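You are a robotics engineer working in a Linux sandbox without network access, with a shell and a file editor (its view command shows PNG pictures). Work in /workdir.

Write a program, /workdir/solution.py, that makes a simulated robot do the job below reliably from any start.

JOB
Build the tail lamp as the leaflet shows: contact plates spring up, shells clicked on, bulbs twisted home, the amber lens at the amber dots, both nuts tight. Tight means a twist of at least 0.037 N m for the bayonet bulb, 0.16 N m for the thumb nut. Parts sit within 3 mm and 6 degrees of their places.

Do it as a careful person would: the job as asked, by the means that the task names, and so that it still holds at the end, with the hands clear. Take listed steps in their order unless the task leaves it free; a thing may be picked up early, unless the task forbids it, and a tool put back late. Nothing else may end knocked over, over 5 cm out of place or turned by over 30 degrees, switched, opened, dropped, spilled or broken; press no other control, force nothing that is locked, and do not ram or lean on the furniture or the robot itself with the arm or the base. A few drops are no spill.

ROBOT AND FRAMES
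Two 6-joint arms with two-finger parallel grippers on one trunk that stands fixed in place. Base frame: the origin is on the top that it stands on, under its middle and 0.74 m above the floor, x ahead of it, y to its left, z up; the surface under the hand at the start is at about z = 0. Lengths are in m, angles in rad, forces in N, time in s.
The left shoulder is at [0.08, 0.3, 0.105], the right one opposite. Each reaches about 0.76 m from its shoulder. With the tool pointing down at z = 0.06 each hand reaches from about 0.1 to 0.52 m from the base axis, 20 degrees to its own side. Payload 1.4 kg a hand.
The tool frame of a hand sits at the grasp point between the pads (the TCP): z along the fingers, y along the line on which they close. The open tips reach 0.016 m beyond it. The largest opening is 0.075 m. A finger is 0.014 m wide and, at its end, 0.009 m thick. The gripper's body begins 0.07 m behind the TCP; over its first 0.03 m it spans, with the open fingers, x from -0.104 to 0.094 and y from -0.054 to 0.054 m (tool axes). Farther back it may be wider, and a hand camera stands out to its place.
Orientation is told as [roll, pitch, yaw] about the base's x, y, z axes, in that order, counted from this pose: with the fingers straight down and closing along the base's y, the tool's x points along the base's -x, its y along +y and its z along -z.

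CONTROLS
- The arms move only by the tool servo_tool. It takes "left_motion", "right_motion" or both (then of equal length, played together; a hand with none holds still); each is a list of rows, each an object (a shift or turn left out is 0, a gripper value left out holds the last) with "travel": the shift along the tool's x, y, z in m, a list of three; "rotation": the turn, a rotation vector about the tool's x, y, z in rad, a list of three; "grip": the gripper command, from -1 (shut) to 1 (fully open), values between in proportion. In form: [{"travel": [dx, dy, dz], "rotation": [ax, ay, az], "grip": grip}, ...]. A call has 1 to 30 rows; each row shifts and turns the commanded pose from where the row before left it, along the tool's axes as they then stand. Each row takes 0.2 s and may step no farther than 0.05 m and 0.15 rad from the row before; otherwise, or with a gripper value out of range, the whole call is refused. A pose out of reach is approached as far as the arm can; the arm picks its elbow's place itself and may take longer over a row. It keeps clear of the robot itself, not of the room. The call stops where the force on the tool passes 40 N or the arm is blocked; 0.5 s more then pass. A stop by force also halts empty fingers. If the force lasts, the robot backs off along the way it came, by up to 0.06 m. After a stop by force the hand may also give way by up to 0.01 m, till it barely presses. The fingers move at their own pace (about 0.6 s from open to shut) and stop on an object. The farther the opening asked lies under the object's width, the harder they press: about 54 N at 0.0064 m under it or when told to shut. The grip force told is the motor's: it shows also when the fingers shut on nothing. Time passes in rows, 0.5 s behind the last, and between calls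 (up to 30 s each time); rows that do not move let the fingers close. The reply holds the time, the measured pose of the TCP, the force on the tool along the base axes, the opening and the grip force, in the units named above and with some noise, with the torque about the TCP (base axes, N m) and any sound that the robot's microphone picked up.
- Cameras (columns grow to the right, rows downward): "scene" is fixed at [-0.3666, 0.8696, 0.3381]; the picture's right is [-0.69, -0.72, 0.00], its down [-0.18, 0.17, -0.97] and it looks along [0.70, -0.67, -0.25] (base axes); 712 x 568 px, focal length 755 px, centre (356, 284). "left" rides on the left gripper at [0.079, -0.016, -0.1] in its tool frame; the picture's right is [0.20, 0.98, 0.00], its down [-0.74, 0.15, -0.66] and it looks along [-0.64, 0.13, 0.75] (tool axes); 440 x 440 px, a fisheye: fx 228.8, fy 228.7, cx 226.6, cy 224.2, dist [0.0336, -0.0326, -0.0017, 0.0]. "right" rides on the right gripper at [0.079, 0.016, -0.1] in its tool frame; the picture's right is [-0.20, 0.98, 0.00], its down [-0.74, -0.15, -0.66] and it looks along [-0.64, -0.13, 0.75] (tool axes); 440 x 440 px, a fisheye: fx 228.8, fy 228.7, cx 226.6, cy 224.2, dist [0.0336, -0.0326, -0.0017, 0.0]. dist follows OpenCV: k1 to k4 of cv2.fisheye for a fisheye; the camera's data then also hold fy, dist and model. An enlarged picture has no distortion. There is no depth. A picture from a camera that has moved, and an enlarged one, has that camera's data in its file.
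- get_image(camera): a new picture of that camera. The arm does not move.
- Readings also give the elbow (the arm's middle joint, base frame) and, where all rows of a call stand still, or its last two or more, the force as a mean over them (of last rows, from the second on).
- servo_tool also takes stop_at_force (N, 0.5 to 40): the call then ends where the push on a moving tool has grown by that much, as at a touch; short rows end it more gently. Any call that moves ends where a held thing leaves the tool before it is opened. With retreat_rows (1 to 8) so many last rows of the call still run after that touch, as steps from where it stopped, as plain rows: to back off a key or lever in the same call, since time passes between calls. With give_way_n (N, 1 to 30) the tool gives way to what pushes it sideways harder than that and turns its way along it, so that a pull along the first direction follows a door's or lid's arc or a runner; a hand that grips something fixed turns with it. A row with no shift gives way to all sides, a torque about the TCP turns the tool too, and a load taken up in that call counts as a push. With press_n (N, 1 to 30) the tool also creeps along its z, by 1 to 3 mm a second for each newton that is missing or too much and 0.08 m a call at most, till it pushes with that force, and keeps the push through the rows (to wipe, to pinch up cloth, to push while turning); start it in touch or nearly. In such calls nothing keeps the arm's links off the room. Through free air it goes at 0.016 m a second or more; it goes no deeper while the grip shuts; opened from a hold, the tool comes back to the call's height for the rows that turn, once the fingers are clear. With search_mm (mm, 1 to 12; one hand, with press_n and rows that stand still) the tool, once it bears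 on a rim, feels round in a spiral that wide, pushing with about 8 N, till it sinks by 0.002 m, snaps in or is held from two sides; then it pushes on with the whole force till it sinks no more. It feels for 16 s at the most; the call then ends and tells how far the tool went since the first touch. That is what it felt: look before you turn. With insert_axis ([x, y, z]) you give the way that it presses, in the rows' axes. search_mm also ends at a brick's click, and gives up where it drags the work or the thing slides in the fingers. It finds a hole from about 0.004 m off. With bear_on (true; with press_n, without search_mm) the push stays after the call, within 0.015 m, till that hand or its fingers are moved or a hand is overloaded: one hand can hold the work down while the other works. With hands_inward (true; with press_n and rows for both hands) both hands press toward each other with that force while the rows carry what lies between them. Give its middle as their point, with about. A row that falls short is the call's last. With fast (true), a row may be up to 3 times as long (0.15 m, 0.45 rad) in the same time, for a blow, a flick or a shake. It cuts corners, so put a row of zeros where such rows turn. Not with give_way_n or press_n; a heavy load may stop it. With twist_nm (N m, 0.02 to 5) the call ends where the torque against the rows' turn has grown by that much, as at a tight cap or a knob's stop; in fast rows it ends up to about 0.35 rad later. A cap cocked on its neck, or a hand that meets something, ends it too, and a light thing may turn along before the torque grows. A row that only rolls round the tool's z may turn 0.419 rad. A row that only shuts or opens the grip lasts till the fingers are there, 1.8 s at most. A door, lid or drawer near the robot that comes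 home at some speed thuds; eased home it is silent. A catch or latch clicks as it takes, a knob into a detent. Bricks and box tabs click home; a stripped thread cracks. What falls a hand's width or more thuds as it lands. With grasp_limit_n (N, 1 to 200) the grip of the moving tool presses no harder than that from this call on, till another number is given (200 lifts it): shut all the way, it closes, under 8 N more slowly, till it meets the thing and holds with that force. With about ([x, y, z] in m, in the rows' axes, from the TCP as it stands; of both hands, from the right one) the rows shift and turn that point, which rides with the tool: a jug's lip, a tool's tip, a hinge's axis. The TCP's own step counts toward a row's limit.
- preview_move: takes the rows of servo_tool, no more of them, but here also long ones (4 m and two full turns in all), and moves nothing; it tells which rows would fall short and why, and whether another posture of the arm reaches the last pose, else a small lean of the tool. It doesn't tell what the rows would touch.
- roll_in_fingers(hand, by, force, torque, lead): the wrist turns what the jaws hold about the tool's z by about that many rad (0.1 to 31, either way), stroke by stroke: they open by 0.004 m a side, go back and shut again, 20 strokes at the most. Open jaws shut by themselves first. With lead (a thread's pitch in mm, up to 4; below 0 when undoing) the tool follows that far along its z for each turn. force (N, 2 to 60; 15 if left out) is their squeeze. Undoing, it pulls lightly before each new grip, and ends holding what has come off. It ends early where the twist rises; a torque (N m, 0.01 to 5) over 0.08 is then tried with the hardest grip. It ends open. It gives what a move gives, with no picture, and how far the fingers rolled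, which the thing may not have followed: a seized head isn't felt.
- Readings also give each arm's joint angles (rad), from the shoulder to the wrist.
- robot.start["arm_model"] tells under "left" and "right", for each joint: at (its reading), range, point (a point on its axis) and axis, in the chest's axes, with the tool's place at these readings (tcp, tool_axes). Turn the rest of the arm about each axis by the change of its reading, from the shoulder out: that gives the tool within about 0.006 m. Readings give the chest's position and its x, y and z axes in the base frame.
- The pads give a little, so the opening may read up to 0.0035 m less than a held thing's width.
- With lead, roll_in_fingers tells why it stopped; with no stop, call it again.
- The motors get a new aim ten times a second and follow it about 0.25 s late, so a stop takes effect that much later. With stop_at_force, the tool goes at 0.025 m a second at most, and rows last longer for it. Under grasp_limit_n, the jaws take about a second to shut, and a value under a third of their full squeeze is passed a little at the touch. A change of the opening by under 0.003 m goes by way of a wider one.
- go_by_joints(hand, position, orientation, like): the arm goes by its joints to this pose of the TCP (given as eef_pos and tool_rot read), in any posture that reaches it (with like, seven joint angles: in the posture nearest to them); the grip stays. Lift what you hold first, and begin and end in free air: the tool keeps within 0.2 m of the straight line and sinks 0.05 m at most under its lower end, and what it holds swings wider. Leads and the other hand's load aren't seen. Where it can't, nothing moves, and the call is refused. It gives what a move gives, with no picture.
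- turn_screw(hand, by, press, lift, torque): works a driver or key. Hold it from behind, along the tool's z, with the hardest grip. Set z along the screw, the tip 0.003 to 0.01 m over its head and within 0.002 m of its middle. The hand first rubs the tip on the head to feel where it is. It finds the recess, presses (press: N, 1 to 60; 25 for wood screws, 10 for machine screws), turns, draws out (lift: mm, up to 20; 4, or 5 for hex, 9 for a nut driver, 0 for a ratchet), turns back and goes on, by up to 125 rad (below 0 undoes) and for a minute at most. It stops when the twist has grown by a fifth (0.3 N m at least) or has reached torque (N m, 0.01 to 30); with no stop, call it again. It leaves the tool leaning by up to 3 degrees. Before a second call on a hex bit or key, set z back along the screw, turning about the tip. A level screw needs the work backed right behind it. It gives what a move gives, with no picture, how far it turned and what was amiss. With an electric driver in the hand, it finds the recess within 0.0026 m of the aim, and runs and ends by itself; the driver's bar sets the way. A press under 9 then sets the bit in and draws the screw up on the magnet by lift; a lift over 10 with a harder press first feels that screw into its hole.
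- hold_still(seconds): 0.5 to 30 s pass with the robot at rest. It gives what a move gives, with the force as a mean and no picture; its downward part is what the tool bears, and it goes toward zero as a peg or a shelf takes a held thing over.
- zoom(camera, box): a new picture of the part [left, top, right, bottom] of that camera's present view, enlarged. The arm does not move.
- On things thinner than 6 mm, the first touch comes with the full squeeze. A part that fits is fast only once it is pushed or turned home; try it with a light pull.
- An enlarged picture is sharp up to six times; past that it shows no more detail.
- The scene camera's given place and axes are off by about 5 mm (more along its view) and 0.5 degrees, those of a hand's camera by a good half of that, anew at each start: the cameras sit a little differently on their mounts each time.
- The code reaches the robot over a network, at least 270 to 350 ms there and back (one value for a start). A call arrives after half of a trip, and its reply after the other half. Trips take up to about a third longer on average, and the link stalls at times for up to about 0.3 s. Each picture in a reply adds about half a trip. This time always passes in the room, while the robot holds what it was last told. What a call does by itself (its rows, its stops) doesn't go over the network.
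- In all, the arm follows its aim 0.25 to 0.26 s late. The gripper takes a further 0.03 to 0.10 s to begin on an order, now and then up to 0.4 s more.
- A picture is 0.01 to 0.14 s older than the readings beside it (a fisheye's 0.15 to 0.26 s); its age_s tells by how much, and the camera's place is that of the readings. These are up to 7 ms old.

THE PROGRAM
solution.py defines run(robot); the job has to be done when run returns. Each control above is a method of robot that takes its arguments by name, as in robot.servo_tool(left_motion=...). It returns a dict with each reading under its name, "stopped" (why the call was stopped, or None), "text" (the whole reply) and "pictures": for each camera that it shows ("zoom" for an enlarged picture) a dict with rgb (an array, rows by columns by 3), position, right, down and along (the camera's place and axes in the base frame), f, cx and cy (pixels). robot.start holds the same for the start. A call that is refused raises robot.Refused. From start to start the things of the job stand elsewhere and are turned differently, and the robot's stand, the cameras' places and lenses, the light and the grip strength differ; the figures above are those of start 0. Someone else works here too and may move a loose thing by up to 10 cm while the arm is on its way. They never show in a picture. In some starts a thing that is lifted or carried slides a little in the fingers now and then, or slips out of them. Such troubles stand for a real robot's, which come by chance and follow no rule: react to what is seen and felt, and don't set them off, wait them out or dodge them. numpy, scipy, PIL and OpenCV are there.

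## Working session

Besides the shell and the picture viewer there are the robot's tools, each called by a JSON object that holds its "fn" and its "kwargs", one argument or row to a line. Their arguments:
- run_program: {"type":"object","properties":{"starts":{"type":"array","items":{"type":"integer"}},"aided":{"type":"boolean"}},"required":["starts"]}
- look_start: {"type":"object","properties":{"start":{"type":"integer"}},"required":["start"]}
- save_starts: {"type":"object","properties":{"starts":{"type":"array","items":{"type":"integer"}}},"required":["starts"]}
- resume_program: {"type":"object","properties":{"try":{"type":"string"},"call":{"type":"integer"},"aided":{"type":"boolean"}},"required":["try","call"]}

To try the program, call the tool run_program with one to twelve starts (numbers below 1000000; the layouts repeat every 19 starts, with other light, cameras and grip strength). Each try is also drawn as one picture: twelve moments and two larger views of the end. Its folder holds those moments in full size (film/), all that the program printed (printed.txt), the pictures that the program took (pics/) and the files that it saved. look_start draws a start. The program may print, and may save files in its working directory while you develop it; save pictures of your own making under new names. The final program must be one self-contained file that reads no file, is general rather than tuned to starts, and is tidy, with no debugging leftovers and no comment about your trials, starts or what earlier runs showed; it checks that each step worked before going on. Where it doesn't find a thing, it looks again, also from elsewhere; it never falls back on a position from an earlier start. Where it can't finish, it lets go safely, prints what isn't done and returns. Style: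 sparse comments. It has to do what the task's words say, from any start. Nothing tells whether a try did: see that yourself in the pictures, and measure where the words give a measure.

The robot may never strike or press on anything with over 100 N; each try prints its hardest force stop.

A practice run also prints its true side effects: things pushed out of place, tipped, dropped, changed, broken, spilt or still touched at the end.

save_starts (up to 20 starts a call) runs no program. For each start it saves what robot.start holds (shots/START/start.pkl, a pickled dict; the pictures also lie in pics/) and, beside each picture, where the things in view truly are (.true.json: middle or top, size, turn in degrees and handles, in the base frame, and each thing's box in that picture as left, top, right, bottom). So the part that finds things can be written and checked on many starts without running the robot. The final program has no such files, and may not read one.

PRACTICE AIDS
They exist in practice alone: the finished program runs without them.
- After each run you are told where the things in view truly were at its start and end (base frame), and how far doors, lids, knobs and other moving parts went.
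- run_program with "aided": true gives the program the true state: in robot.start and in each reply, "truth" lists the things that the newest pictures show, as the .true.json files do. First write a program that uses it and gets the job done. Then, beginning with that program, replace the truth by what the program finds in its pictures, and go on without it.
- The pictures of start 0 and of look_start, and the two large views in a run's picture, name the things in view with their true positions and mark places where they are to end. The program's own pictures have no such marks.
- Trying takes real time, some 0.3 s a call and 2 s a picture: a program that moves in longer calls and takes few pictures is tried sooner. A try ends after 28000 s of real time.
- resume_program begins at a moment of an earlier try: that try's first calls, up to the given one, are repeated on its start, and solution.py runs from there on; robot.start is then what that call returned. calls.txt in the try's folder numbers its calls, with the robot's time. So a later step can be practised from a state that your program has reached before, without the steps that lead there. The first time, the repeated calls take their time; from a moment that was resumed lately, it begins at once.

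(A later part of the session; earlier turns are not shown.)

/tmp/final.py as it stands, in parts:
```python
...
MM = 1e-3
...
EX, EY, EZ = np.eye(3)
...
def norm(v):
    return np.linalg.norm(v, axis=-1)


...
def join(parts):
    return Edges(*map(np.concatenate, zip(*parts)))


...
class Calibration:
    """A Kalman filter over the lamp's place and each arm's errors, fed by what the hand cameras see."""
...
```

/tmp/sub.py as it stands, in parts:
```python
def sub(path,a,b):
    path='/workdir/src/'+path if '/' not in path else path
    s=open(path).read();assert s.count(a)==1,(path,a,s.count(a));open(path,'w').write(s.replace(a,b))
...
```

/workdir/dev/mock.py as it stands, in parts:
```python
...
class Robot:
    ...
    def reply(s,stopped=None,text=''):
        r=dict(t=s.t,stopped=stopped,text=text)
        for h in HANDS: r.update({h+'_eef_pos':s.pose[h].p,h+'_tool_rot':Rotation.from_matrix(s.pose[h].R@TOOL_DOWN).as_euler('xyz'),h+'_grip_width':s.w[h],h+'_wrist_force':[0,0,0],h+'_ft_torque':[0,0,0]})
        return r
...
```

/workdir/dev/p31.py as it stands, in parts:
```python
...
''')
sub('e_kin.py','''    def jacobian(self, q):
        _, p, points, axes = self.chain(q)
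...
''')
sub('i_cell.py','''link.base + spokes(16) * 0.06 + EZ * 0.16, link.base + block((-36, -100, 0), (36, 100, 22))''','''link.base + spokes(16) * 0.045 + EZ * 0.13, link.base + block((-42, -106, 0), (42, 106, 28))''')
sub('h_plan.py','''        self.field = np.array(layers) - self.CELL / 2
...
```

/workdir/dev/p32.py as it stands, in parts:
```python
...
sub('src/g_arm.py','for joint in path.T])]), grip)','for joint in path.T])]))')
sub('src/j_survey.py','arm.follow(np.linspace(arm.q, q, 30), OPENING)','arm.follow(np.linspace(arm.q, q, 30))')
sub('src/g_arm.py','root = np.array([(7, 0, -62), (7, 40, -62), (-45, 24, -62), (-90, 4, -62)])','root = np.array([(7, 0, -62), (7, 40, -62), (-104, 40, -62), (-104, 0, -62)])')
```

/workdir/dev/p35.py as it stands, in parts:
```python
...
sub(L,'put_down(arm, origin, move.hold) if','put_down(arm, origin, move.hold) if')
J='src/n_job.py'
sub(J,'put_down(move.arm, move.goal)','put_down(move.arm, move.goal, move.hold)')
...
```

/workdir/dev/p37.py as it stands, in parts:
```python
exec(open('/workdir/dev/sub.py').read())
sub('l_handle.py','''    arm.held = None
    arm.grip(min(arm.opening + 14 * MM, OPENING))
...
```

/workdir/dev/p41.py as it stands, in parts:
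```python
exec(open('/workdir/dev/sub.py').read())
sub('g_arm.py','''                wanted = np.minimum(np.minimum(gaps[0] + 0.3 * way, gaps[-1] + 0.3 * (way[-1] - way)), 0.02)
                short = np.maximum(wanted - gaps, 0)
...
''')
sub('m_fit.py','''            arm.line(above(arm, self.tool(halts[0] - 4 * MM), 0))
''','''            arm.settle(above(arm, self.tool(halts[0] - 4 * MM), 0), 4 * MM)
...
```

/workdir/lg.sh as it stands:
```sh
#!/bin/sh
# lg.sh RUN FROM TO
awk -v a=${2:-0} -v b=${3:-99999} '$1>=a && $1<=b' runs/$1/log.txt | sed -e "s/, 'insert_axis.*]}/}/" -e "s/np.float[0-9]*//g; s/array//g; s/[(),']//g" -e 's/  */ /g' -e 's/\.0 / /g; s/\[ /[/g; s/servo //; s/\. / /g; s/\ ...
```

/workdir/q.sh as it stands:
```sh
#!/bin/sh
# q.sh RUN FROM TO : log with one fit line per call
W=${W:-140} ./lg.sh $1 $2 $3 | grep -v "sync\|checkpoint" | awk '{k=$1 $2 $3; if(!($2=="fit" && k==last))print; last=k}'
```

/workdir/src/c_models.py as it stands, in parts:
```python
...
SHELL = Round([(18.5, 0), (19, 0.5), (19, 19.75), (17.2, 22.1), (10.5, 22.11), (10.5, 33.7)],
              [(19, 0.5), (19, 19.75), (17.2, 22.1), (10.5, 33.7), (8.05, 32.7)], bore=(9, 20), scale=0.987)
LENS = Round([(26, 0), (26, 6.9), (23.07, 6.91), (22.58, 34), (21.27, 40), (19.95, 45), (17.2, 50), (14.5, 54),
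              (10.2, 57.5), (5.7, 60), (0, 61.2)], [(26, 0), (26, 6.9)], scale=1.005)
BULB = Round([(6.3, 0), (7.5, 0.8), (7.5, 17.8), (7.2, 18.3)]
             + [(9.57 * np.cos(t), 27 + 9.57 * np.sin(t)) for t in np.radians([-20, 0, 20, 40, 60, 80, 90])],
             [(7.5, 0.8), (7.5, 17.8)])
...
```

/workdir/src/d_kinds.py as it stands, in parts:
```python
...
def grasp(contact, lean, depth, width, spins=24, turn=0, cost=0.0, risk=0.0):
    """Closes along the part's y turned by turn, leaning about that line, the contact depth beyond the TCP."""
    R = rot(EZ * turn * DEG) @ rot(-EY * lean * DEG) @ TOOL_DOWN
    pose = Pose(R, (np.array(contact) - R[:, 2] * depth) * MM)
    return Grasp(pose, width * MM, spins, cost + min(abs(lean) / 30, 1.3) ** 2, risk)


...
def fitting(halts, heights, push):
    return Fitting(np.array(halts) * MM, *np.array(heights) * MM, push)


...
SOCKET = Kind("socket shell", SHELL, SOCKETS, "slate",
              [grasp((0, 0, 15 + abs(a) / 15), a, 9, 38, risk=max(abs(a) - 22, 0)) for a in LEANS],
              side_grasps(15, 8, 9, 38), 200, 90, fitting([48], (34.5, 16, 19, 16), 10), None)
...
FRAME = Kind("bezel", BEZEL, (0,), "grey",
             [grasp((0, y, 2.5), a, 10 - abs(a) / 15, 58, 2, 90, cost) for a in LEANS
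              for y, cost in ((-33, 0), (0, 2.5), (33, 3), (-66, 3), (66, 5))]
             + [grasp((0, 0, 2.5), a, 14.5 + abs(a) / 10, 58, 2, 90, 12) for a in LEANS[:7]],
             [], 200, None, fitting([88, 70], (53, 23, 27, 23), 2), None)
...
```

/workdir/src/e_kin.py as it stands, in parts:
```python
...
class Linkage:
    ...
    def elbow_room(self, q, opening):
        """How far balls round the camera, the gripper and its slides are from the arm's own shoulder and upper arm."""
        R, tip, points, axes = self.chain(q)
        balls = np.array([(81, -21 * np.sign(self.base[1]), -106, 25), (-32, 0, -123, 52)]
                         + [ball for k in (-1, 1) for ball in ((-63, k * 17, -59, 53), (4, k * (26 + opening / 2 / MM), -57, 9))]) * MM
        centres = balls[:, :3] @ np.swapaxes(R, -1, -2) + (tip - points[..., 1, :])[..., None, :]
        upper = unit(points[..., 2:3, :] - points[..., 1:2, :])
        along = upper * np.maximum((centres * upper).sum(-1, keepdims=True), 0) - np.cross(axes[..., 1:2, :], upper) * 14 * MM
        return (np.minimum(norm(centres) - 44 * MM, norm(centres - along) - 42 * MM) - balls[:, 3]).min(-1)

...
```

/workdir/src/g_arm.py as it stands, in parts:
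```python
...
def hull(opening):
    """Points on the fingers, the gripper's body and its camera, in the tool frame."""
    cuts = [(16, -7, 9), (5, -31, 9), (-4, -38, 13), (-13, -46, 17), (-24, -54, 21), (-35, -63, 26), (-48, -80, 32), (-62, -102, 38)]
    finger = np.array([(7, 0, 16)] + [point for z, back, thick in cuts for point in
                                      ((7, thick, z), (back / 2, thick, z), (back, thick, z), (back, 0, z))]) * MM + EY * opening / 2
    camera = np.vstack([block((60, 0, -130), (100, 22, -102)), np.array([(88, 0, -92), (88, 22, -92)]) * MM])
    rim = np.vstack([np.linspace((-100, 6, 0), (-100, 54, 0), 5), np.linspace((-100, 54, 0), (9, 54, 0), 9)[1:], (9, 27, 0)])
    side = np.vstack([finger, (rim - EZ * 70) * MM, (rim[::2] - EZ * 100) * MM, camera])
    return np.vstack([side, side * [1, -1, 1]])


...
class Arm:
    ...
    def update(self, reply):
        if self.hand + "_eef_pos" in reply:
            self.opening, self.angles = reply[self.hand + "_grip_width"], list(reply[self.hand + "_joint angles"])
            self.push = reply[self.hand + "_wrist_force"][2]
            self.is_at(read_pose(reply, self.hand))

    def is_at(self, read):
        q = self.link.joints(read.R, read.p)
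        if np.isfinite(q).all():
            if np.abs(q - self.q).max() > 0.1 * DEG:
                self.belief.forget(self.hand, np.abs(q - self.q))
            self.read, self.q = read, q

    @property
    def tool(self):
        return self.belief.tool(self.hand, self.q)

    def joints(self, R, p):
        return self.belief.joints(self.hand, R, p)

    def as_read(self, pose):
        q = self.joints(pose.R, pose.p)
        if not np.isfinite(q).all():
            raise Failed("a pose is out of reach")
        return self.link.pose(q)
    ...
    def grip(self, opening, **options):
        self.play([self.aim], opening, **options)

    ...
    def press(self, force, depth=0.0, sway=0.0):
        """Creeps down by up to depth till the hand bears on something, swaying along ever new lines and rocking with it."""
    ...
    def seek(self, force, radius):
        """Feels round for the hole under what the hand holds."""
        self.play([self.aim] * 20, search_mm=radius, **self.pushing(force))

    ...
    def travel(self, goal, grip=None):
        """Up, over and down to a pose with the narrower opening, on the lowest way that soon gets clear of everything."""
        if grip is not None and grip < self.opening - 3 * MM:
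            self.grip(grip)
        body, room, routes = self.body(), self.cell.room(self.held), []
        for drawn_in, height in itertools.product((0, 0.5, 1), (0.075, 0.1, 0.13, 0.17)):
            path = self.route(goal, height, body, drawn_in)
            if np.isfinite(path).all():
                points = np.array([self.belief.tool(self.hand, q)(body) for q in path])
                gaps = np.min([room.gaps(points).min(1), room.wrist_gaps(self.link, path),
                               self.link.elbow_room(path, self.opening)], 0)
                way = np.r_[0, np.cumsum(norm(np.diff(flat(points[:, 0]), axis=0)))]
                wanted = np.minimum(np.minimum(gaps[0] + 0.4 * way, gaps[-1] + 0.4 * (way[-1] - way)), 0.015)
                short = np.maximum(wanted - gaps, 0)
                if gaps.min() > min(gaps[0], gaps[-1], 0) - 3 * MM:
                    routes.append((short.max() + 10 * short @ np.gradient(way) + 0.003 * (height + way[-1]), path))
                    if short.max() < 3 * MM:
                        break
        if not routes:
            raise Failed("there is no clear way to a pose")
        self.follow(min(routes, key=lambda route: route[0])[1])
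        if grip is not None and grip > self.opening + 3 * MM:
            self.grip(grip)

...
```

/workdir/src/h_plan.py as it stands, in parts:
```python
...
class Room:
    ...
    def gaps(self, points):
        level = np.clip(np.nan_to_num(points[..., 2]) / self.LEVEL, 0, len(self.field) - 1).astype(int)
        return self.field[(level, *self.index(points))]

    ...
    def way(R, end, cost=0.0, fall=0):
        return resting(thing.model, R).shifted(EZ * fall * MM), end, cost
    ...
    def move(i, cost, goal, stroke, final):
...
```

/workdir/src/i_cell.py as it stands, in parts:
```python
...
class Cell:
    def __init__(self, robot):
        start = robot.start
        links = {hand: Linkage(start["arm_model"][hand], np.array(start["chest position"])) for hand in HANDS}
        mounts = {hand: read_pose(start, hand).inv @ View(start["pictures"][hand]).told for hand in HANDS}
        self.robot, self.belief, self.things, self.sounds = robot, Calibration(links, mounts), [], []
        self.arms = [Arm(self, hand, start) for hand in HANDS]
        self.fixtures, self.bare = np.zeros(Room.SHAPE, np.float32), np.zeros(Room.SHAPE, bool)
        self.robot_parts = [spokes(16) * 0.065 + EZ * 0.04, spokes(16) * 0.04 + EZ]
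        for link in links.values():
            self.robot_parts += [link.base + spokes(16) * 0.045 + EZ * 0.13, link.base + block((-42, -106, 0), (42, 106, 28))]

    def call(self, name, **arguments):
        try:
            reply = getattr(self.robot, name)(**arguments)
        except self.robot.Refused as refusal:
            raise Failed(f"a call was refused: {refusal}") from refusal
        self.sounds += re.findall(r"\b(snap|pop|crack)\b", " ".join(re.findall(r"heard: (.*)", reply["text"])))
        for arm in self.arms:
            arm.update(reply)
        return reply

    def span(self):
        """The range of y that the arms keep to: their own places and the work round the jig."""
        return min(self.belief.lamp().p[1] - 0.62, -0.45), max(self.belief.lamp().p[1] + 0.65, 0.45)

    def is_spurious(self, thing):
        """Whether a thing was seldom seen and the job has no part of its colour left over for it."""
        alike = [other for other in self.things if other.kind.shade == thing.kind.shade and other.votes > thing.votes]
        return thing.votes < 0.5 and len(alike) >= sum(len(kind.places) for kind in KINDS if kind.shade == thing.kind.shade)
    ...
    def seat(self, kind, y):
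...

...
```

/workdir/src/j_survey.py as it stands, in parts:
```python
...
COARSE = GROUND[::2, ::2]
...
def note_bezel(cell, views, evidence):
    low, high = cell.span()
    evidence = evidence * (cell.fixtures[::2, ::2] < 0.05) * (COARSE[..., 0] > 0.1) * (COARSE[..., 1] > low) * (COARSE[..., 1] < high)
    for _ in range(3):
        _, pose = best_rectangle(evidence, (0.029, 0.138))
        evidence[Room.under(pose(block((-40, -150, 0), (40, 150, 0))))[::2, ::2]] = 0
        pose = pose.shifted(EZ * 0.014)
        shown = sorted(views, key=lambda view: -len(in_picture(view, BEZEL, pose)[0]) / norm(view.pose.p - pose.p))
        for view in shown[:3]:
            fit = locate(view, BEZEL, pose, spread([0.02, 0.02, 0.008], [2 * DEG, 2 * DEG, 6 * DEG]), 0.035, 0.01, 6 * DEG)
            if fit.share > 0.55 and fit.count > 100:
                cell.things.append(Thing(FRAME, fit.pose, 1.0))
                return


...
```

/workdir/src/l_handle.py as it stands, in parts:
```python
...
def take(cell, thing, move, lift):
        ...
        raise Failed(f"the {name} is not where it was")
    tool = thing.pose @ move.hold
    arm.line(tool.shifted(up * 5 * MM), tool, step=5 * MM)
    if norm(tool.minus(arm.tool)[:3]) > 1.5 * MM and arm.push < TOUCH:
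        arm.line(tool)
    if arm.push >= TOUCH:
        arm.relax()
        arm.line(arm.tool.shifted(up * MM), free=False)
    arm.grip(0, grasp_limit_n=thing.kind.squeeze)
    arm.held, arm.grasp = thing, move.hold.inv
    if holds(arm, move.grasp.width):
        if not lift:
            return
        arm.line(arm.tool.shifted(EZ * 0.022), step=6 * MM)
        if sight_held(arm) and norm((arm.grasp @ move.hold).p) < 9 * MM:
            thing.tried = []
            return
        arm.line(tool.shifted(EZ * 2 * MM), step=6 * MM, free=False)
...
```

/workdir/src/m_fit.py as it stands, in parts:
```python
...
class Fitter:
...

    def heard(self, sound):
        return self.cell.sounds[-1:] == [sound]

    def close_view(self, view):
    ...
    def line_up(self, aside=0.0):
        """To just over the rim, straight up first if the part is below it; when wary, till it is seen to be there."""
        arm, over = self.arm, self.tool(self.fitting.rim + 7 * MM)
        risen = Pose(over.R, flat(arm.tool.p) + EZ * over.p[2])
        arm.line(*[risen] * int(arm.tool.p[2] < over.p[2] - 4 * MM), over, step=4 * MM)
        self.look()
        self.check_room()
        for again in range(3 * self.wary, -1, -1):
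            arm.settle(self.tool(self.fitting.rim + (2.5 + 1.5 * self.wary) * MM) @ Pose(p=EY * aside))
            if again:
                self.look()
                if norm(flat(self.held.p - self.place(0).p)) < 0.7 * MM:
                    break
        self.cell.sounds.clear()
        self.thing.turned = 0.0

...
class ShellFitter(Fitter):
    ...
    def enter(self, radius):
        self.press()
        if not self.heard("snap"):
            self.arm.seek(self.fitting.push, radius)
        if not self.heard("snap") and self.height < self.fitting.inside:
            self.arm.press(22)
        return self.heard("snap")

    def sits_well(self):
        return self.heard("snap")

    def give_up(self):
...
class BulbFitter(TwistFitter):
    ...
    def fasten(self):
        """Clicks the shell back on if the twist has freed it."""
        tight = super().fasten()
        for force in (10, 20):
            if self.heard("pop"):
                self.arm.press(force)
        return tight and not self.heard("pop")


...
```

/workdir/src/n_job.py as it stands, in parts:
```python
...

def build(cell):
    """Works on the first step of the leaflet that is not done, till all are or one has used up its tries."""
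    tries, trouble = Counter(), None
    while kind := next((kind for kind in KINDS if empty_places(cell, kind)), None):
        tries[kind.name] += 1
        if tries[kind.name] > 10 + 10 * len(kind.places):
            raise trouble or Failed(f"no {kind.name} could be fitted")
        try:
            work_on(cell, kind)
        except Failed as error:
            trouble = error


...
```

```bash
cd /workdir && W=150 ./q.sh 037_start84 462 625 | cut -c1-150 | grep -v "fit Lamp" | head -190
```

```text
462 r 5 t1063 [485.5 -289.4 21.2] F [1 0 2] Tz-0.03 w74.9 
463 r 1 t1065 [485.7 -289.3 20.9] F [7 0 4] Tz-0.05 w56.9 {grasp_limit_n: 200} 
464 r 6 t1067 [485.7 -289.5 41.6] F [0 0 -5] Tz-0.02 w56.9 
465 fit Bezel 0.85 183 [483.7 -257.7 31.2] d [0.3 0.4 1.9 -0 -0 -0.2]
466 r 30 t1077 [253.3 -6.6 110.7] F [-3 -4 -2] Tz-0.08 w56.9 
467 r 4 t1079 [276.8 30.2 105.7] F [-4 -6 -3] Tz0.00 w56.9 
468 fit Bezel 0.78 167 [276.6 -0.2 95.6] d [0.2 0.2 -0.3 -0 -0.2 0 ]
468 >> look bezel 0 r est [-89.1 2.1 95.6] tilt 1 true
469 r 10 t1084 [366.1 28.5 93.9] F [-7 -8 -3] Tz-0.05 w56.9 
470 r 7 t1086 [365.5 27.9 77.5] F [7 9 1] Tz-0.05 w56.9 
471 fit Bezel 0.84 180 [364.3 -2.1 67.7] d [-0.2 0.1 0 -0.1 -0 -0 ]
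471 >> look bezel 0 r est [-1.3 0.8 67.7] tilt 0 true
472 r 4 t1090 [366.1 29 72.1] F [4 6 2] Tz-0.04 w56.9 
473 fit Bezel 0.85 183 [365.7 -1.4 62.3] d [-0 -0.1 0.1 0 0 0 ]
473 >> look bezel 0 r est [0.1 1.6 62.3] tilt 0 true
474 r 6 t1093 [365.2 27.9 64.7] F [6 7 3] Tz0.01 w56.9 
475 r 6 t1095 [367.4 29 68.6] F [2 2 2] Tz0.01 w56.9 
476 r 5 t1097 [365.2 28 64.6] F [6 6 3] Tz-0.02 w56.9 
476 settled [-0.8 -0.6 -1 -0 0.1 -0 ] lead [0.5 -0.2 -0.1 0 -0.1 -0.1]
477 r 16 t1101 [365.3 28.7 62.7] F [3 5 1] Tz-0.01 w56.9 {press_n: 2} 
479 fit Bezel 0.86 184 [364.9 -1.8 52.7] d [-0 -0 0.5 -0.1 -0.1 0 ]
479 >> look bezel 0 r est [-0.8 1.2 52.7] tilt 0 true
480 r 3 t1106 [365.7 29.2 62.3] F [3 3 1] Tz0.00 w56.9 
481 r 16 t1110 [367.5 29.8 50.2] F [-6 -7 -3] Tz-0.06 w56.9 {press_n: 2} 
483 fit Bezel 0.56 121 [367.5 -1 41.5] d [0.4 -0.3 1.7 -1.4 -0.4 0.1]
483 >> look bezel 0 r est [1.7 0.6 42.3] tilt 1 true
484 r 3 t1114 [366.1 28.8 46.8] F [7 8 0] Tz0.03 w56.9 
485 r 16 t1118 [365.9 28.5 35.1] F [4 5 1] Tz0.06 w56.9 {press_n: 2} 
487 fit Bezel 0.45 93 [366.1 -3.3 27 ] d [0.1 -0.2 -0 -0.2 0.2 0.2]
487 >> look bezel 0 r est [1.6 1.5 35.8] tilt 2 true
488 r 3 t1122 [365.5 28.6 33.4] F [5 5 1] Tz0.00 w56.9 
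489 r 16 t1127 [366.2 29.4 33.9] F [-6 -7 0] Tz-0.01 w56.9 {press_n: 2} 
491 fit Bezel 0.55 114 [366.7 0.3 36.2] d [0.1 0.5 0.6 0.5 -0.2 -0.3]
491 >> look bezel 0 r est [0.9 3.1 36.2] tilt 3 true
492 r 3 t1131 [365.7 29.6 34 ] F [6 7 3] Tz-0.04 w56.9 
493 r 16 t1135 [365.6 29.8 34.8] F [-6 -7 -2] Tz-0.02 w56.9 {press_n: 2} 
495 fit Bezel 0.52 108 [366.7 -0.1 35.9] d [-0.1 -0.1 -0.6 0.2 0 -0.3]
495 >> look bezel 0 r est [0.8 2.7 35.9] tilt 3 true
496 r 3 t1140 [366.2 29.3 34.5] F [6 6 3] Tz-0.06 w56.9 
497 r 16 t1144 [366.5 29.6 33.3] F [5 5 11] Tz0.07 w56.9 {press_n: 2} 
499 fit Bezel 0.43 90 [368.1 -0.6 33.5] d [0 -0.8 -1.1 1.5 0.1 0 ]
499 >> look bezel 0 r est [2.2 9.5 32.8] tilt 4 true
499 >> STUCK bezel 0 r est [2.2 9.5 32.8] tilt 4 true
500 r 12 t1151 [366.7 24.7 59.1] F [7 8 1] Tz-0.06 w56.9 
501 fit Bezel 0.33 72 [367.1 2 58.6] d [0.1 0.4 0.5 -0.6 0.1 -0 ]
501 >> look bezel 0 r est [-0.1 -2.4 50.6] tilt 1 true
502 r 8 t1155 [365.1 27.2 64.9] F [2 1 -3] Tz-0.05 w56.9 
503 r 6 t1157 [365.6 27.4 65.7] F [-4 -3 -3] Tz0.04 w56.9 
504 r 6 t1159 [365.5 27.7 65.2] F [4 4 1] Tz0.02 w56.9 
504 settled [-0.5 -0.6 -0.8 -0.1 0.1 -0.1] lead [0.3 -0.5 2.3 0 -0.3 0.1]
505 fit Bezel 0.83 177 [365.6 -2.2 55.5] d [-0.4 -0.1 -0.9 0.4 0.5 -0.1]
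505 >> look bezel 0 r est [-0.2 0.5 55.5] tilt 0 true
506 r 16 t1165 [366.8 27.5 53.2] F [3 3 2] Tz0.01 w56.9 {press_n: 2} 
508 fit Bezel 0.59 125 [366.4 -3 44.9] d [0.6 -0.3 1.9 -0.8 -0 0.3]
508 >> look bezel 0 r est [0.4 -1.7 45.7] tilt 0 true
509 r 3 t1170 [366.3 29.8 55.7] F [-5 -7 -2] Tz0.05 w56.9 
510 r 16 t1174 [366 27.7 43.7] F [0 -1 2] Tz-0.01 w56.9 {press_n: 2} 
512 fit Bezel 0.55 117 [365.9 -3.2 35.6] d [-0.5 0.9 -1.5 0.7 0.1 -0.2]
512 >> look bezel 0 r est [-0 -0.4 35.6] tilt 0 true
513 r 3 t1178 [366.9 30.2 46.4] F [-5 -7 -3] Tz0.00 w56.9 
514 r 16 t1182 [366.3 28 35.7] F [-1 -1 1] Tz0.02 w56.9 {press_n: 2} 
516 fit Bezel 0.53 109 [365.5 -3 26.8] d [0 0 -0.3 -0.1 0 0.2]
516 >> look bezel 0 r est [-0.4 -0.3 26.8] tilt 1 true
517 r 3 t1187 [367.1 30 38 ] F [-7 -7 -2] Tz0.03 w56.9 
518 r 16 t1191 [366 28.8 32.6] F [-4 -6 2] Tz0.04 w56.9 {press_n: 2} 
520 fit Bezel 0.49 99 [365.5 -2.2 24.7] d [-0 0.1 -0.1 -0.2 0.2 0.1]
520 >> look bezel 0 r est [1.3 3.3 34.5] tilt 11 true
521 r 3 t1195 [365.7 27.5 34 ] F [8 7 0] Tz-0.05 w56.9 
522 r 16 t1199 [368 29.2 35 ] F [-5 -5 -1] Tz-0.04 w56.9 {press_n: 2} 
524 fit Bezel 0.45 95 [368.5 0.8 35.3] d [-0.2 -0.6 -1.2 0.8 0.2 -0.5]
524 >> look bezel 0 r est [3.2 3.5 39.7] tilt 5 true
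525 r 3 t1204 [364.3 28 35.8] F [8 6 0] Tz0.00 w56.9 
526 r 16 t1208 [364 28.3 33 ] F [5 5 3] Tz0.02 w56.9 {press_n: 2} 
528 fit Bezel 0.50 106 [366.3 -0.4 36 ] d [-0 0.1 -0.4 0.2 0.2 0.2]
528 >> look bezel 0 r est [0.3 2.4 36 ] tilt 5 true
529 r 3 t1212 [364.6 27.7 33.8] F [6 8 1] Tz-0.07 w56.9 
530 r 16 t1216 [365.3 28.9 33.9] F [5 5 10] Tz-0.08 w57.1 {press_n: 2} 
532 fit Bezel 0.47 98 [366.7 1.3 38.2] d [0.1 0.5 0.8 0.3 -0 -0.2]
532 >> look bezel 0 r est [0.7 4.1 38.2] tilt 4 true
533 r 3 t1221 [365.1 27.7 35.7] F [6 7 2] Tz-0.10 w56.7 
534 r 16 t1225 [366.7 28.6 36 ] F [-6 -5 -2] Tz-0.04 w56.7 {press_n: 2} 
536 fit Bezel 0.48 99 [367.4 0.8 39.9] d [-0.2 0.6 0.2 -0.6 0 -0.5]
536 >> look bezel 0 r est [1.5 3.5 39.9] tilt 5 true
537 r 3 t1230 [364.9 27.8 36.5] F [6 6 0] Tz-0.07 w56.7 
538 r 16 t1234 [364.9 29.9 34.5] F [4 3 10] Tz-0.04 w56.7 {press_n: 2} 
540 fit Bezel 0.42 88 [367.7 2.3 38.4] d [0.1 0 -0 0.2 -0.2 0.4]
540 >> look bezel 0 r est [2.2 5.6 42.8] tilt 8 true
541 r 3 t1239 [365.2 27.6 36.7] F [6 8 2] Tz-0.09 w56.7 
542 r 16 t1243 [364.5 29.2 35.3] F [4 4 9] Tz-0.11 w56.7 {press_n: 2} 
544 fit Bezel 0.45 94 [366.9 3.3 43.8] d [0 1 1.3 -1.8 0.2 -0.2]
544 >> look bezel 0 r est [0.8 7 42.3] tilt 10 true
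544 >> STUCK bezel 0 r est [0.8 7 42.3] tilt 10 true
545 r 10 t1248 [367.8 25.2 58.4] F [6 6 0] Tz0.04 w56.7 
546 fit Bezel 0.31 66 [369 -1 61.1] d [0.3 -0.1 0.2 -0.2 0.3 -0.2]
546 >> look bezel 0 r est [2 3.9 54.6] tilt 5 true
547 r 8 t1253 [365.7 25 62.5] F [4 4 5] Tz0.00 w56.7 
548 r 5 t1255 [366.1 24.1 62.3] F [0 1 5] Tz-0.01 w56.7 
549 r 5 t1256 [366.1 24.6 61.5] F [4 3 12] Tz-0.01 w56.7 
549 settled [1.5 2 2.2 1 -0.6 -0.2] lead [-3.5 -3.5 -3.1 -0.7 0.7 -0.2]
550 fit Bezel 0.45 96 [366.6 -0.2 58.4] d [-0.2 -0.7 -0.7 0.4 -0.1 -0.1]
550 >> look bezel 0 r est [-0.9 2.8 49.3] tilt 5 true
551 r 9 t1261 [364.6 24.9 66.1] F [-1 -1 3] Tz-0.02 w56.7 
552 r 6 t1263 [365.5 24.5 65.2] F [2 1 2] Tz-0.07 w56.7 
552 settled [-0.6 0.5 -1.8 0.3 0.1 -0.1] lead [-2 -3.5 -1.5 -0.7 0.5 -0.2]
553 fit Bezel 0.72 156 [364.7 -2.4 55.2] d [-0.1 -1.1 0.1 0.1 0.1 0.1]
553 >> look bezel 0 r est [-1.2 -2.1 55.7] tilt 1 true
554 r 6 t1267 [364.9 25 62.9] F [3 2 0] Tz0.01 w56.7 
555 r 7 t1270 [364.6 25.2 65.9] F [3 3 2] Tz-0.03 w56.7 
556 r 6 t1272 [365.1 26.4 65.9] F [4 3 0] Tz0.01 w56.7 
556 settled [-1.2 -1.3 -0.4 -0.4 0.2 -0 ] lead [0.6 0.4 1.1 0 -0.2 -0.1]
557 fit Bezel 0.86 182 [365 -3.3 56.7] d [-0 -0.2 0 0.1 0.3 0 ]
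557 >> look bezel 0 r est [-0.9 -0.6 56.7] tilt 0 true
558 r 6 t1276 [365.1 27.8 65.9] F [-4 -4 -2] Tz0.00 w56.7 
559 r 6 t1278 [366.8 27.9 65.3] F [4 4 2] Tz-0.02 w56.7 
559 settled [0.5 0 -1 0.1 -0.4 -0.2] lead [1 0.4 1.9 0.1 -0.2 -0.1]
560 r 16 t1282 [366.4 28 62.9] F [-6 -6 -3] Tz-0.01 w56.7 {press_n: 2} 
562 fit Bezel 0.83 174 [366.2 -1.9 53.8] d [-0 -0.1 0.1 -0 0.1 0 ]
562 >> look bezel 0 r est [0.3 0.9 53.8] tilt 1 true
563 r 3 t1286 [367.4 28.4 64.1] F [-4 -4 -3] Tz0.01 w56.7 
564 r 16 t1290 [365.1 26.4 54.1] F [5 5 6] Tz0.12 w56.9 {press_n: 2} 
566 fit Bezel 0.61 130 [365.6 -2.5 47.8] d [0.1 0.3 2.5 -3.2 0 -0.2]
566 >> look bezel 0 r est [-0.2 0.3 47.8] tilt 3 true
567 r 3 t1295 [365.3 27.5 55.1] F [4 4 1] Tz-0.01 w57 
568 r 16 t1299 [365.8 28.2 47.9] F [6 7 5] Tz0.00 w57 {press_n: 2} 
570 fit Bezel 0.50 109 [366.1 1 42.1] d [-0.1 0.7 1.1 -0.6 0.2 -0.8]
570 >> look bezel 0 r est [0.3 2.4 43.3] tilt 8 true
571 r 3 t1303 [366.2 29 48.5] F [7 6 0] Tz-0.06 w56.8 
572 r 16 t1307 [368.4 30.8 47.9] F [-4 -6 0] Tz-0.10 w56.9 {press_n: 2} 
574 fit Bezel 0.58 122 [368.3 1.2 44.4] d [0 -0.3 1 -2 0.2 -0.2]
574 >> look bezel 0 r est [2.5 4 44.4] tilt 9 true
575 r 3 t1312 [366.5 29.1 49.3] F [6 6 1] Tz-0.04 w56.8 
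576 r 16 t1316 [367.4 30.9 48.3] F [-5 -6 2] Tz-0.02 w57 {press_n: 2} 
578 fit Bezel 0.57 120 [367.8 1 45.2] d [0.1 -0.1 0.9 -1.5 -0 -0.2]
578 >> look bezel 0 r est [1.9 3.8 45.2] tilt 9 true
579 r 3 t1320 [365.6 29.2 50.6] F [6 6 -1] Tz-0.11 w57 
580 r 16 t1324 [366 29.8 45.4] F [4 3 9] Tz0.10 w57 {press_n: 2} 
582 fit Bezel 0.59 124 [367 0.8 41.3] d [-0 0.5 -0.5 0.7 0.1 0.2]
582 >> look bezel 0 r est [1.2 3.6 41.3] tilt 8 true
583 r 3 t1329 [366.7 29.2 46.8] F [6 7 0] Tz-0.10 w56.5 
584 r 16 t1333 [366.6 29 44.8] F [2 2 4] Tz-0.09 w56.5 {press_n: 2} 
586 fit Bezel 0.59 125 [366.9 0.3 40.2] d [-0 0.1 -0.1 -0.1 0.2 -0 ]
586 >> look bezel 0 r est [1.1 3.1 40.2] tilt 8 true
587 r 3 t1338 [366 29.7 45.6] F [7 6 0] Tz-0.08 w56.5 
588 r 16 t1342 [367.2 30.2 45.7] F [-6 -6 1] Tz-0.05 w56.7 {press_n: 2} 
590 fit Bezel 0.56 120 [368.1 1.3 42.1] d [0 0.4 1.3 -1.5 0.4 -0.2]
590 >> look bezel 0 r est [2.3 4.1 42.1] tilt 9 true
591 r 3 t1346 [365.9 28.1 47.1] F [5 6 1] Tz-0.06 w56.9 
592 r 16 t1350 [366.2 28.2 44.8] F [3 3 9] Tz0.03 w57 {press_n: 2} 
594 fit Bezel 0.55 117 [366.8 0.4 40.2] d [-0 -0.5 0.1 -0.1 0 -0.1]
594 >> look bezel 0 r est [1 3.3 40.2] tilt 8 true
595 r 3 t1355 [365 29.2 45.6] F [5 5 0] Tz-0.06 w57 
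596 r 16 t1359 [367 30.4 40.9] F [-6 -5 1] Tz-0.23 w57 {press_n: 2} 
598 fit Bezel 0.59 102 [367.2 1.8 35.8] d [0.1 -0 -0.3 -0.4 0.1 0.2]
598 >> look bezel 0 r est [1.4 4.6 35.8] tilt 8 true
599 r 3 t1363 [364.8 28.7 42 ] F [4 5 0] Tz-0.04 w57 
599 >> entered bezel 0 r est [-0.1 1.2 36.1] tilt 8 true
600 r 1 t1365 [364.5 28.8 41.5] F [0 0 0] Tz0.00 w70.7 
601 r 9 t1367 [366.1 31.2 94.1] F [0 0 -2] Tz0.02 w70.7 
601 >> LEFT bezel 0 r est [1.3 3.7 88.2] tilt 8 true
601 ## take bezel [365.5 -2.6 38.6] tilt 8 right cost 1.2 lean 10 final 0
602 r 7 t1371 [364.9 -36.5 94.4] F [-6 -5 -3] Tz-0.08 w70.7 
603 fit Bezel 0.58 174 [366.4 -2.7 29.8] d [0.7 0.1 -6.3 3 0.4 1.1]
604 r 8 t1374 [364.6 -38 51.8] F [4 6 0] Tz-0.05 w70.7 
605 fit Bezel 0.63 157 [366 -1.8 29.3] d [-0.4 0.9 -0.6 0.4 0.9 -0 ]
606 r 4 t1376 [364.7 -37.6 42.6] F [-1 -1 2] Tz-0.08 w70.7 
607 r 3 t1378 [366.2 -36.2 43.2] F [-6 -5 -2] Tz0.06 w70.7 
608 r 1 t1380 [362.7 -36.3 48 ] F [-5 -3 9] Tz-0.10 w35.1 {grasp_limit_n: 200} [heard: pop]
608 FAILED in take the fingers missed the bezel
608 ## recover
609 r 1 t1382 [362.8 -36.4 49.2] F [-1 0 0] Tz0.00 w48.8 
610 r 5 t1384 [362.1 -36.2 70.9] F [1 0 -2] Tz-0.01 w48.8 
610 ## examine bezel [365.8 -1.7 31.8] 1.00
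611 r 11 t1388 [366.6 1 112.2] F [-6 -7 -3] Tz0.05 w48.8 
612 r 1 t1390 [366.5 1 112.6] F [0 -1 0] Tz0.00 w75.1 
613 fit Bezel 0.68 196 [363.6 -2.2 24 ] d [-2.4 -0.4 -5.3 3 2.7 -0.4]
613 ## take bezel [363.6 -2.2 26.5] tilt 0 right cost 1.2 lean 10 final 0
614 r 1 t1393 [366.5 1 112.6] F [0 0 -1] Tz0.05 w68 
615 r 11 t1396 [363.4 -37.7 62.6] F [2 2 3] Tz-0.03 w68 
616 fit Bezel 0.70 170 [364.3 -1.2 24.6] d [0.7 0.9 0.6 0.4 -0.1 0.2]
617 r 4 t1398 [363.2 -36.6 44 ] F [2 1 2] Tz-0.04 w68 
618 fit Bezel 0.76 179 [364.3 -1.5 25.1] d [0 -0.3 0.4 0.4 -0 -0.1]
619 r 4 t1401 [364.5 -35.5 36.4] F [0 -1 1] Tz-0.07 w68 
620 r 1 t1403 [364.7 -35.8 36.2] F [-2 -2 3] Tz-0.07 w56.8 {grasp_limit_n: 200} 
621 r 16 t1407 [364.8 -35.8 36.2] F [-1 0 4] Tz0.01 w56.8 {press_n: 2} 
623 fit Bezel 0.69 134 [364.5 -1.3 25.5] d [-0 -1.7 -0.2 0.3 0.2 -0.2]
623 >> look bezel 0 r est [-1.2 1.5 25.5] tilt 1 true
623 >> entered bezel 0 r est [-1.2 1.5 25.5] tilt 1 true
624 r 1 t1411 [364.4 -35.5 36.4] F [2 2 1] Tz0.00 w71.1 
625 r 6 t1413 [365.8 -35.4 62.2] F [0 1 -3] Tz0.02 w71.1 
```

```bash
cd /workdir && W=170 ./q.sh 035_start47 526 538; echo; W=170 ./q.sh 036_start65 492 503; echo;  W=170 ./q.sh 037_start78 220 229
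```

```text
526 r 20 t1250 [364.9 -38.4 79.7] F [-4 -3 2] Tz0.00 w17.2 {press_n: 4} 
528 >> pressed bulb 66 r est [0.5 -1.7 47 ] tilt 1 true 2 -1 47 131 3
529 r 20 t1260 [364.7 -39.3 69 ] F [0 0 3] Tz0.00 w17.2 {search_mm: 3 press_n: 8} stopped in row 20 right hand: it sank and bears again or is held from two sides; the com
531 fit bulb 0.50 58 [368.8 -39 36.1] d [-0.7 0.8 -0.4 0.3 -0.8 0 ]
532 >> entered bulb 66 r est [3 -1.2 36.1] tilt 3 true 1 0 36 133 6
533 r 18 t1277 [364.1 -37.2 65.8] F [5 5 5] Tz-0.12 w17.1 {twist_nm: 0.07 press_n: 4} stopped in row 17 right hand: the torque grew by the amount asked; the commanded pos
534 >> stroke 120 stop 120 Tz -0.04 off [0.2 1.1 -3.6]
535 >> turned bulb 66 r est [0.1 1.1 32.5] tilt 1 true 0 0 34 19 0
536 r 19 t1284 [366.2 -37.6 70.6] F [4 5 1] Tz-0.06 w28.3 
537 r 1 t1285 [366.6 -37.7 71.5] F [5 5 3] Tz-0.02 w17.3 {grasp_limit_n: 16} 
538 r 18 t1287 [366.1 -37.8 71.2] F [4 4 3] Tz-0.08 w17.1 {twist_nm: 0.07} stopped in row 3 right hand: the torque grew by the amount asked; the commanded pose is now the

492 r 4 t1090 [366.5 0.5 91.5] F [-8 -8 -3] Tz-0.03 w17.3 
493 fit Lamp 0.97 321 [361.4 -3.5 0.3] d [-1 0.6 0.3 0 0.1 0.2]
494 fit shell 0.94 220 [362.5 -3.5 16.2] d [-0 0.6 0.2 0 -0 0 ]
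494 fit bulb 0.75 85 [368.6 -0 56.1] d [0 0.1 0 0.2 -0 0 ]
494 >> look bulb 0 r est [6 4 56.1] tilt 2 true 4 3 57 53 1
495 r 7 t1094 [361.9 -2.9 85.4] F [8 7 2] Tz-0.01 w17.3 
495 settled [-0.3 0.6 -2.2 -0 0.1 0.1] lead [0.8 0.5 0.5 0.2 -0.1 -0 ]
496 r 20 t1099 [361.2 -3.2 80.7] F [0 -2 2] Tz-0.01 w17.3 {press_n: 4} 
498 >> pressed bulb 0 r est [-0.5 0.7 46.1] tilt 1 true -2 0 47 53 1
499 r 20 t1109 [357.6 -2.2 67 ] F [0 0 2] Tz0.01 w17.3 {search_mm: 3 press_n: 8} stopped in row 20 right hand: it sank and bears again or is held from two sides; the comm
501 fit bulb 0.56 61 [361.5 -3.3 34.9] d [2.2 0.1 2.8 -0.3 0 -0 ]
502 >> entered bulb 0 r est [-1.1 0.7 34.9] tilt 2 true -3 0 36 52 2
503 r 13 t1122 [359.7 2 66.2] F [4 2 7] Tz0.05 w17.3 {twist_nm: 0.07 press_n: 4} 

220 r 5 t485 [372.7 -228.4 87 ] F [0 0 2] Tz-0.02 w17.2 
221 r 6 t487 [371.5 -227.1 87.2] F [3 1 2] Tz0.04 w17.2 
222 r 6 t489 [372.2 -230.3 87.1] F [0 1 2] Tz-0.06 w17.2 
222 settled [0.6 -2.4 -0.2 -0.1 -0 -0.4] lead [0.5 0.5 0.3 -0.1 -0.3 0.2]
223 r 20 t494 [372.3 -229.8 83.4] F [-3 0 3] Tz0.01 w17.2 {press_n: 4} 
224 >> pressed bulb 66 r est [0.8 -2.1 48.9] tilt 0 true
225 r 20 t508 [372.3 -229.7 67.8] F [-1 0 3] Tz-0.01 w17.2 {search_mm: 3 press_n: 8} stopped in row 20 right hand: it sank and bears again or is held from two sides; the 
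227 fit bulb 0.52 46 [373.3 -229.8 34.9] d [-1.7 1.1 1.8 -1.4 -0.7 -0.1]
227 >> entered bulb 66 r est [-0.5 1.7 38.4] tilt 12 true
228 r 18 t522 [366.7 -227.1 67.1] F [-2 0 7] Tz0.09 w17.2 {twist_nm: 0.07 press_n: 4} 
229 >> stroke 120 stop None Tz 0.00 off [0.4 0 -0.1]
229 >> turned bulb 66 r est [0.4 -0 37.9] tilt 0 true
```

```bash
cd /workdir && grep -h "pop" runs/035_start47/log.txt runs/036_start65/log.txt runs/037_start78/log.txt | sed 's/.*\(\[.heard\|heard\)/\1/' | cut -c1-200; grep -h "heard" runs/037_start7[68]/log.txt | sed 's/ .*heard/ heard/' | cut -c1-80 | tr '\n' ';'
cat > dev/p42.py <<'EOF'
exec(open('/workdir/dev/sub.py').read())
sub('g_arm.py','np.minimum(gaps[0] + 0.4 * way, gaps[-1] + 0.4 * (way[-1] - way))','np.minimum(gaps[0] + 0.7 * way, gaps[-1] + 0.7 * (way[-1] - way))')
sub('g_arm.py','''    cuts = [(16, -7, 9), (5, -31, 9), (-4, -38, 13), (-13, -46, 17), (-24, -54, 21), (-35, -63, 26), (-48, -80, 32), (-62, -102, 38)]
    finger = np.array([(7, 0, 16)] + [point for z, back, thick in cuts for point in
                                      ((7, thick, z), (back / 2, thick, z), (back, thick, z), (back, 0, z))]) * MM + EY * opening / 2
''','''    cuts = [(16, -7, 9), (5, -31, 9), (-4, -38, 13), (-13, -46, 17),
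            (-24, -54, 21), (-35, -63, 26), (-48, -80, 32), (-62, -102, 38)]
    outlines = [((7, thick, z), (back / 2, thick, z), (back, thick, z), (back, 0, z)) for z, back, thick in cuts]
    finger = np.vstack([(7, 0, 16), *outlines]) * MM + EY * opening / 2
''')
sub('e_kin.py','''        balls = np.array([(81, -21 * np.sign(self.base[1]), -106, 25), (-32, 0, -123, 52)]
                         + [ball for k in (-1, 1) for ball in ((-63, k * 17, -59, 53), (4, k * (26 + opening / 2 / MM), -57, 9))]) * MM
''','''        sides = [ball for k in (-1, 1) for ball in ((-63, k * 17, -59, 53), (4, k * (26 + opening / 2 / MM), -57, 9))]
        balls = np.array([(81, -21 * np.sign(self.base[1]), -106, 25), (-32, 0, -123, 52)] + sides) * MM
''')
sub('j_survey.py','''    evidence = evidence * (cell.fixtures[::2, ::2] < 0.05) * (COARSE[..., 0] > 0.1) * (COARSE[..., 1] > low) * (COARSE[..., 1] < high)
''','''    within = (COARSE[..., 0] > 0.1) & (COARSE[..., 1] > low) & (COARSE[..., 1] < high)
    evidence = evidence * within * (cell.fixtures[::2, ::2] < 0.05)
''')
sub('i_cell.py','''        self.robot, self.belief, self.things, self.sounds = robot, Calibration(links, mounts), [], []
''','''        self.robot, self.belief, self.things = robot, Calibration(links, mounts), []
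        self.clicked = dict.fromkeys(SOCKET.places, False)
''')
sub('i_cell.py','''        self.sounds += re.findall(r"\\b(snap|pop|crack)\\b", " ".join(re.findall(r"heard: (.*)", reply["text"])))
        for arm in self.arms:
            arm.update(reply)
        return reply
''','''        for arm in self.arms:
            arm.update(reply)
        self.listen(" ".join(re.findall(r"heard: (.*)", reply["text"])))
        return reply

    def listen(self, heard):
        """A shell snaps as it goes on and pops as it comes off; it is the one nearest to the hand at work."""
        for sound in re.findall(r"\\b(snap|pop)\\b", heard):
            hand = min(self.arms, key=lambda arm: arm.parked).tool.p
            self.clicked[min(SOCKET.places, key=lambda y: norm(self.seat(SOCKET, y).p - hand))] = sound == "snap"
''')
sub('m_fit.py','''    def heard(self, sound):
        return self.cell.sounds[-1:] == [sound]
''','''    @property
    def clicked(self):
        return self.cell.clicked[self.y]
''')
sub('m_fit.py','        self.cell.sounds.clear()\n','')
sub('m_fit.py','''        if not self.heard("snap"):
            self.arm.seek(self.fitting.push, radius)
        if not self.heard("snap") and self.height < self.fitting.inside:
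            self.arm.press(22)
        return self.heard("snap")

    def sits_well(self):
        return self.heard("snap")
''','''        if not self.clicked:
            self.arm.seek(self.fitting.push, radius)
        if not self.clicked and self.height < self.fitting.inside:
            self.arm.press(22)
        return self.clicked

    def sits_well(self):
        return self.clicked
''')
sub('m_fit.py','''            if self.heard("pop"):
                self.arm.press(force)
        return tight and not self.heard("pop")
''','''            if not self.clicked:
                self.arm.press(force)
        return tight and self.clicked
''')
sub('l_handle.py','    arm.grip(0, grasp_limit_n=thing.kind.squeeze)\n','    arm.grip(move.grasp.width - 10 * MM if thing.kind is FRAME else 0, grasp_limit_n=thing.kind.squeeze)\n')
sub('n_job.py','''def build(cell):''','''def mind_shells(cell):
    """A shell that has popped off is to be pressed on again, through its bulb if that is in and still uncovered."""
    for y, clicked in cell.clicked.items():
        pile = [thing for thing in cell.things if thing.seat == y and thing.model in (SHELL, BULB, LENS)]
        if pile and not clicked and not any(thing.model is LENS for thing in pile):
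            max(pile, key=lambda thing: thing.top).seat = None


def build(cell):''')
EOF
python3 dev/p42.py && sed -n 60,115p src/n_job.py
```

```text
heard: pop']
heard: pop']
heard: pop']
heard: pop']
189 heard: snap'];222 heard: snap'];246 heard: snap'];149 heard: snap'];173 heard: snap'];197 heard: snap'];225 heard: pop'];261 heard: snap'];288 heard: pop'];305 heard: snap'];    thing, y = choose(cell, kind)
    if thing is None:
        return survey(cell)
    try:
        return advance(cell, thing, y) if thing.sure else examine(cell, thing)
    except Failed:
        thing.setbacks += 1
        raise


def mind_shells(cell):
    """A shell that has popped off is to be pressed on again, through its bulb if that is in and still uncovered."""
    for y, clicked in cell.clicked.items():
        pile = [thing for thing in cell.things if thing.seat == y and thing.model in (SHELL, BULB, LENS)]
        if pile and not clicked and not any(thing.model is LENS for thing in pile):
            max(pile, key=lambda thing: thing.top).seat = None


def build(cell):
    """Works on the first step of the leaflet that is not done, till all are or one has used up its tries."""
    tries, trouble = Counter(), None
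    while kind := next((kind for kind in KINDS if empty_places(cell, kind)), None):
        tries[kind.name] += 1
        if tries[kind.name] > 10 + 10 * len(kind.places):
            raise trouble or Failed(f"no {kind.name} could be fitted")
        try:
            work_on(cell, kind)
        except Failed as error:
            trouble = error


def run(robot):
    cell = Cell(robot)
    try:
        for arm in cell.arms:
            arm.sight_fingers(arm.view(robot.start["pictures"][arm.hand]))
        survey(cell, first=True)
        build(cell)
    except Failed as error:
        print("Stopped:", error)
    for arm in cell.arms:
        if not arm.parked:
            with contextlib.suppress(Failed):
                cell.park(arm)
    undone = [f"{len(empty_places(cell, kind))} x {kind.name}" for kind in KINDS if empty_places(cell, kind)]
    print("Not done: " + ", ".join(undone) if undone else "The tail lamp is built.")
```

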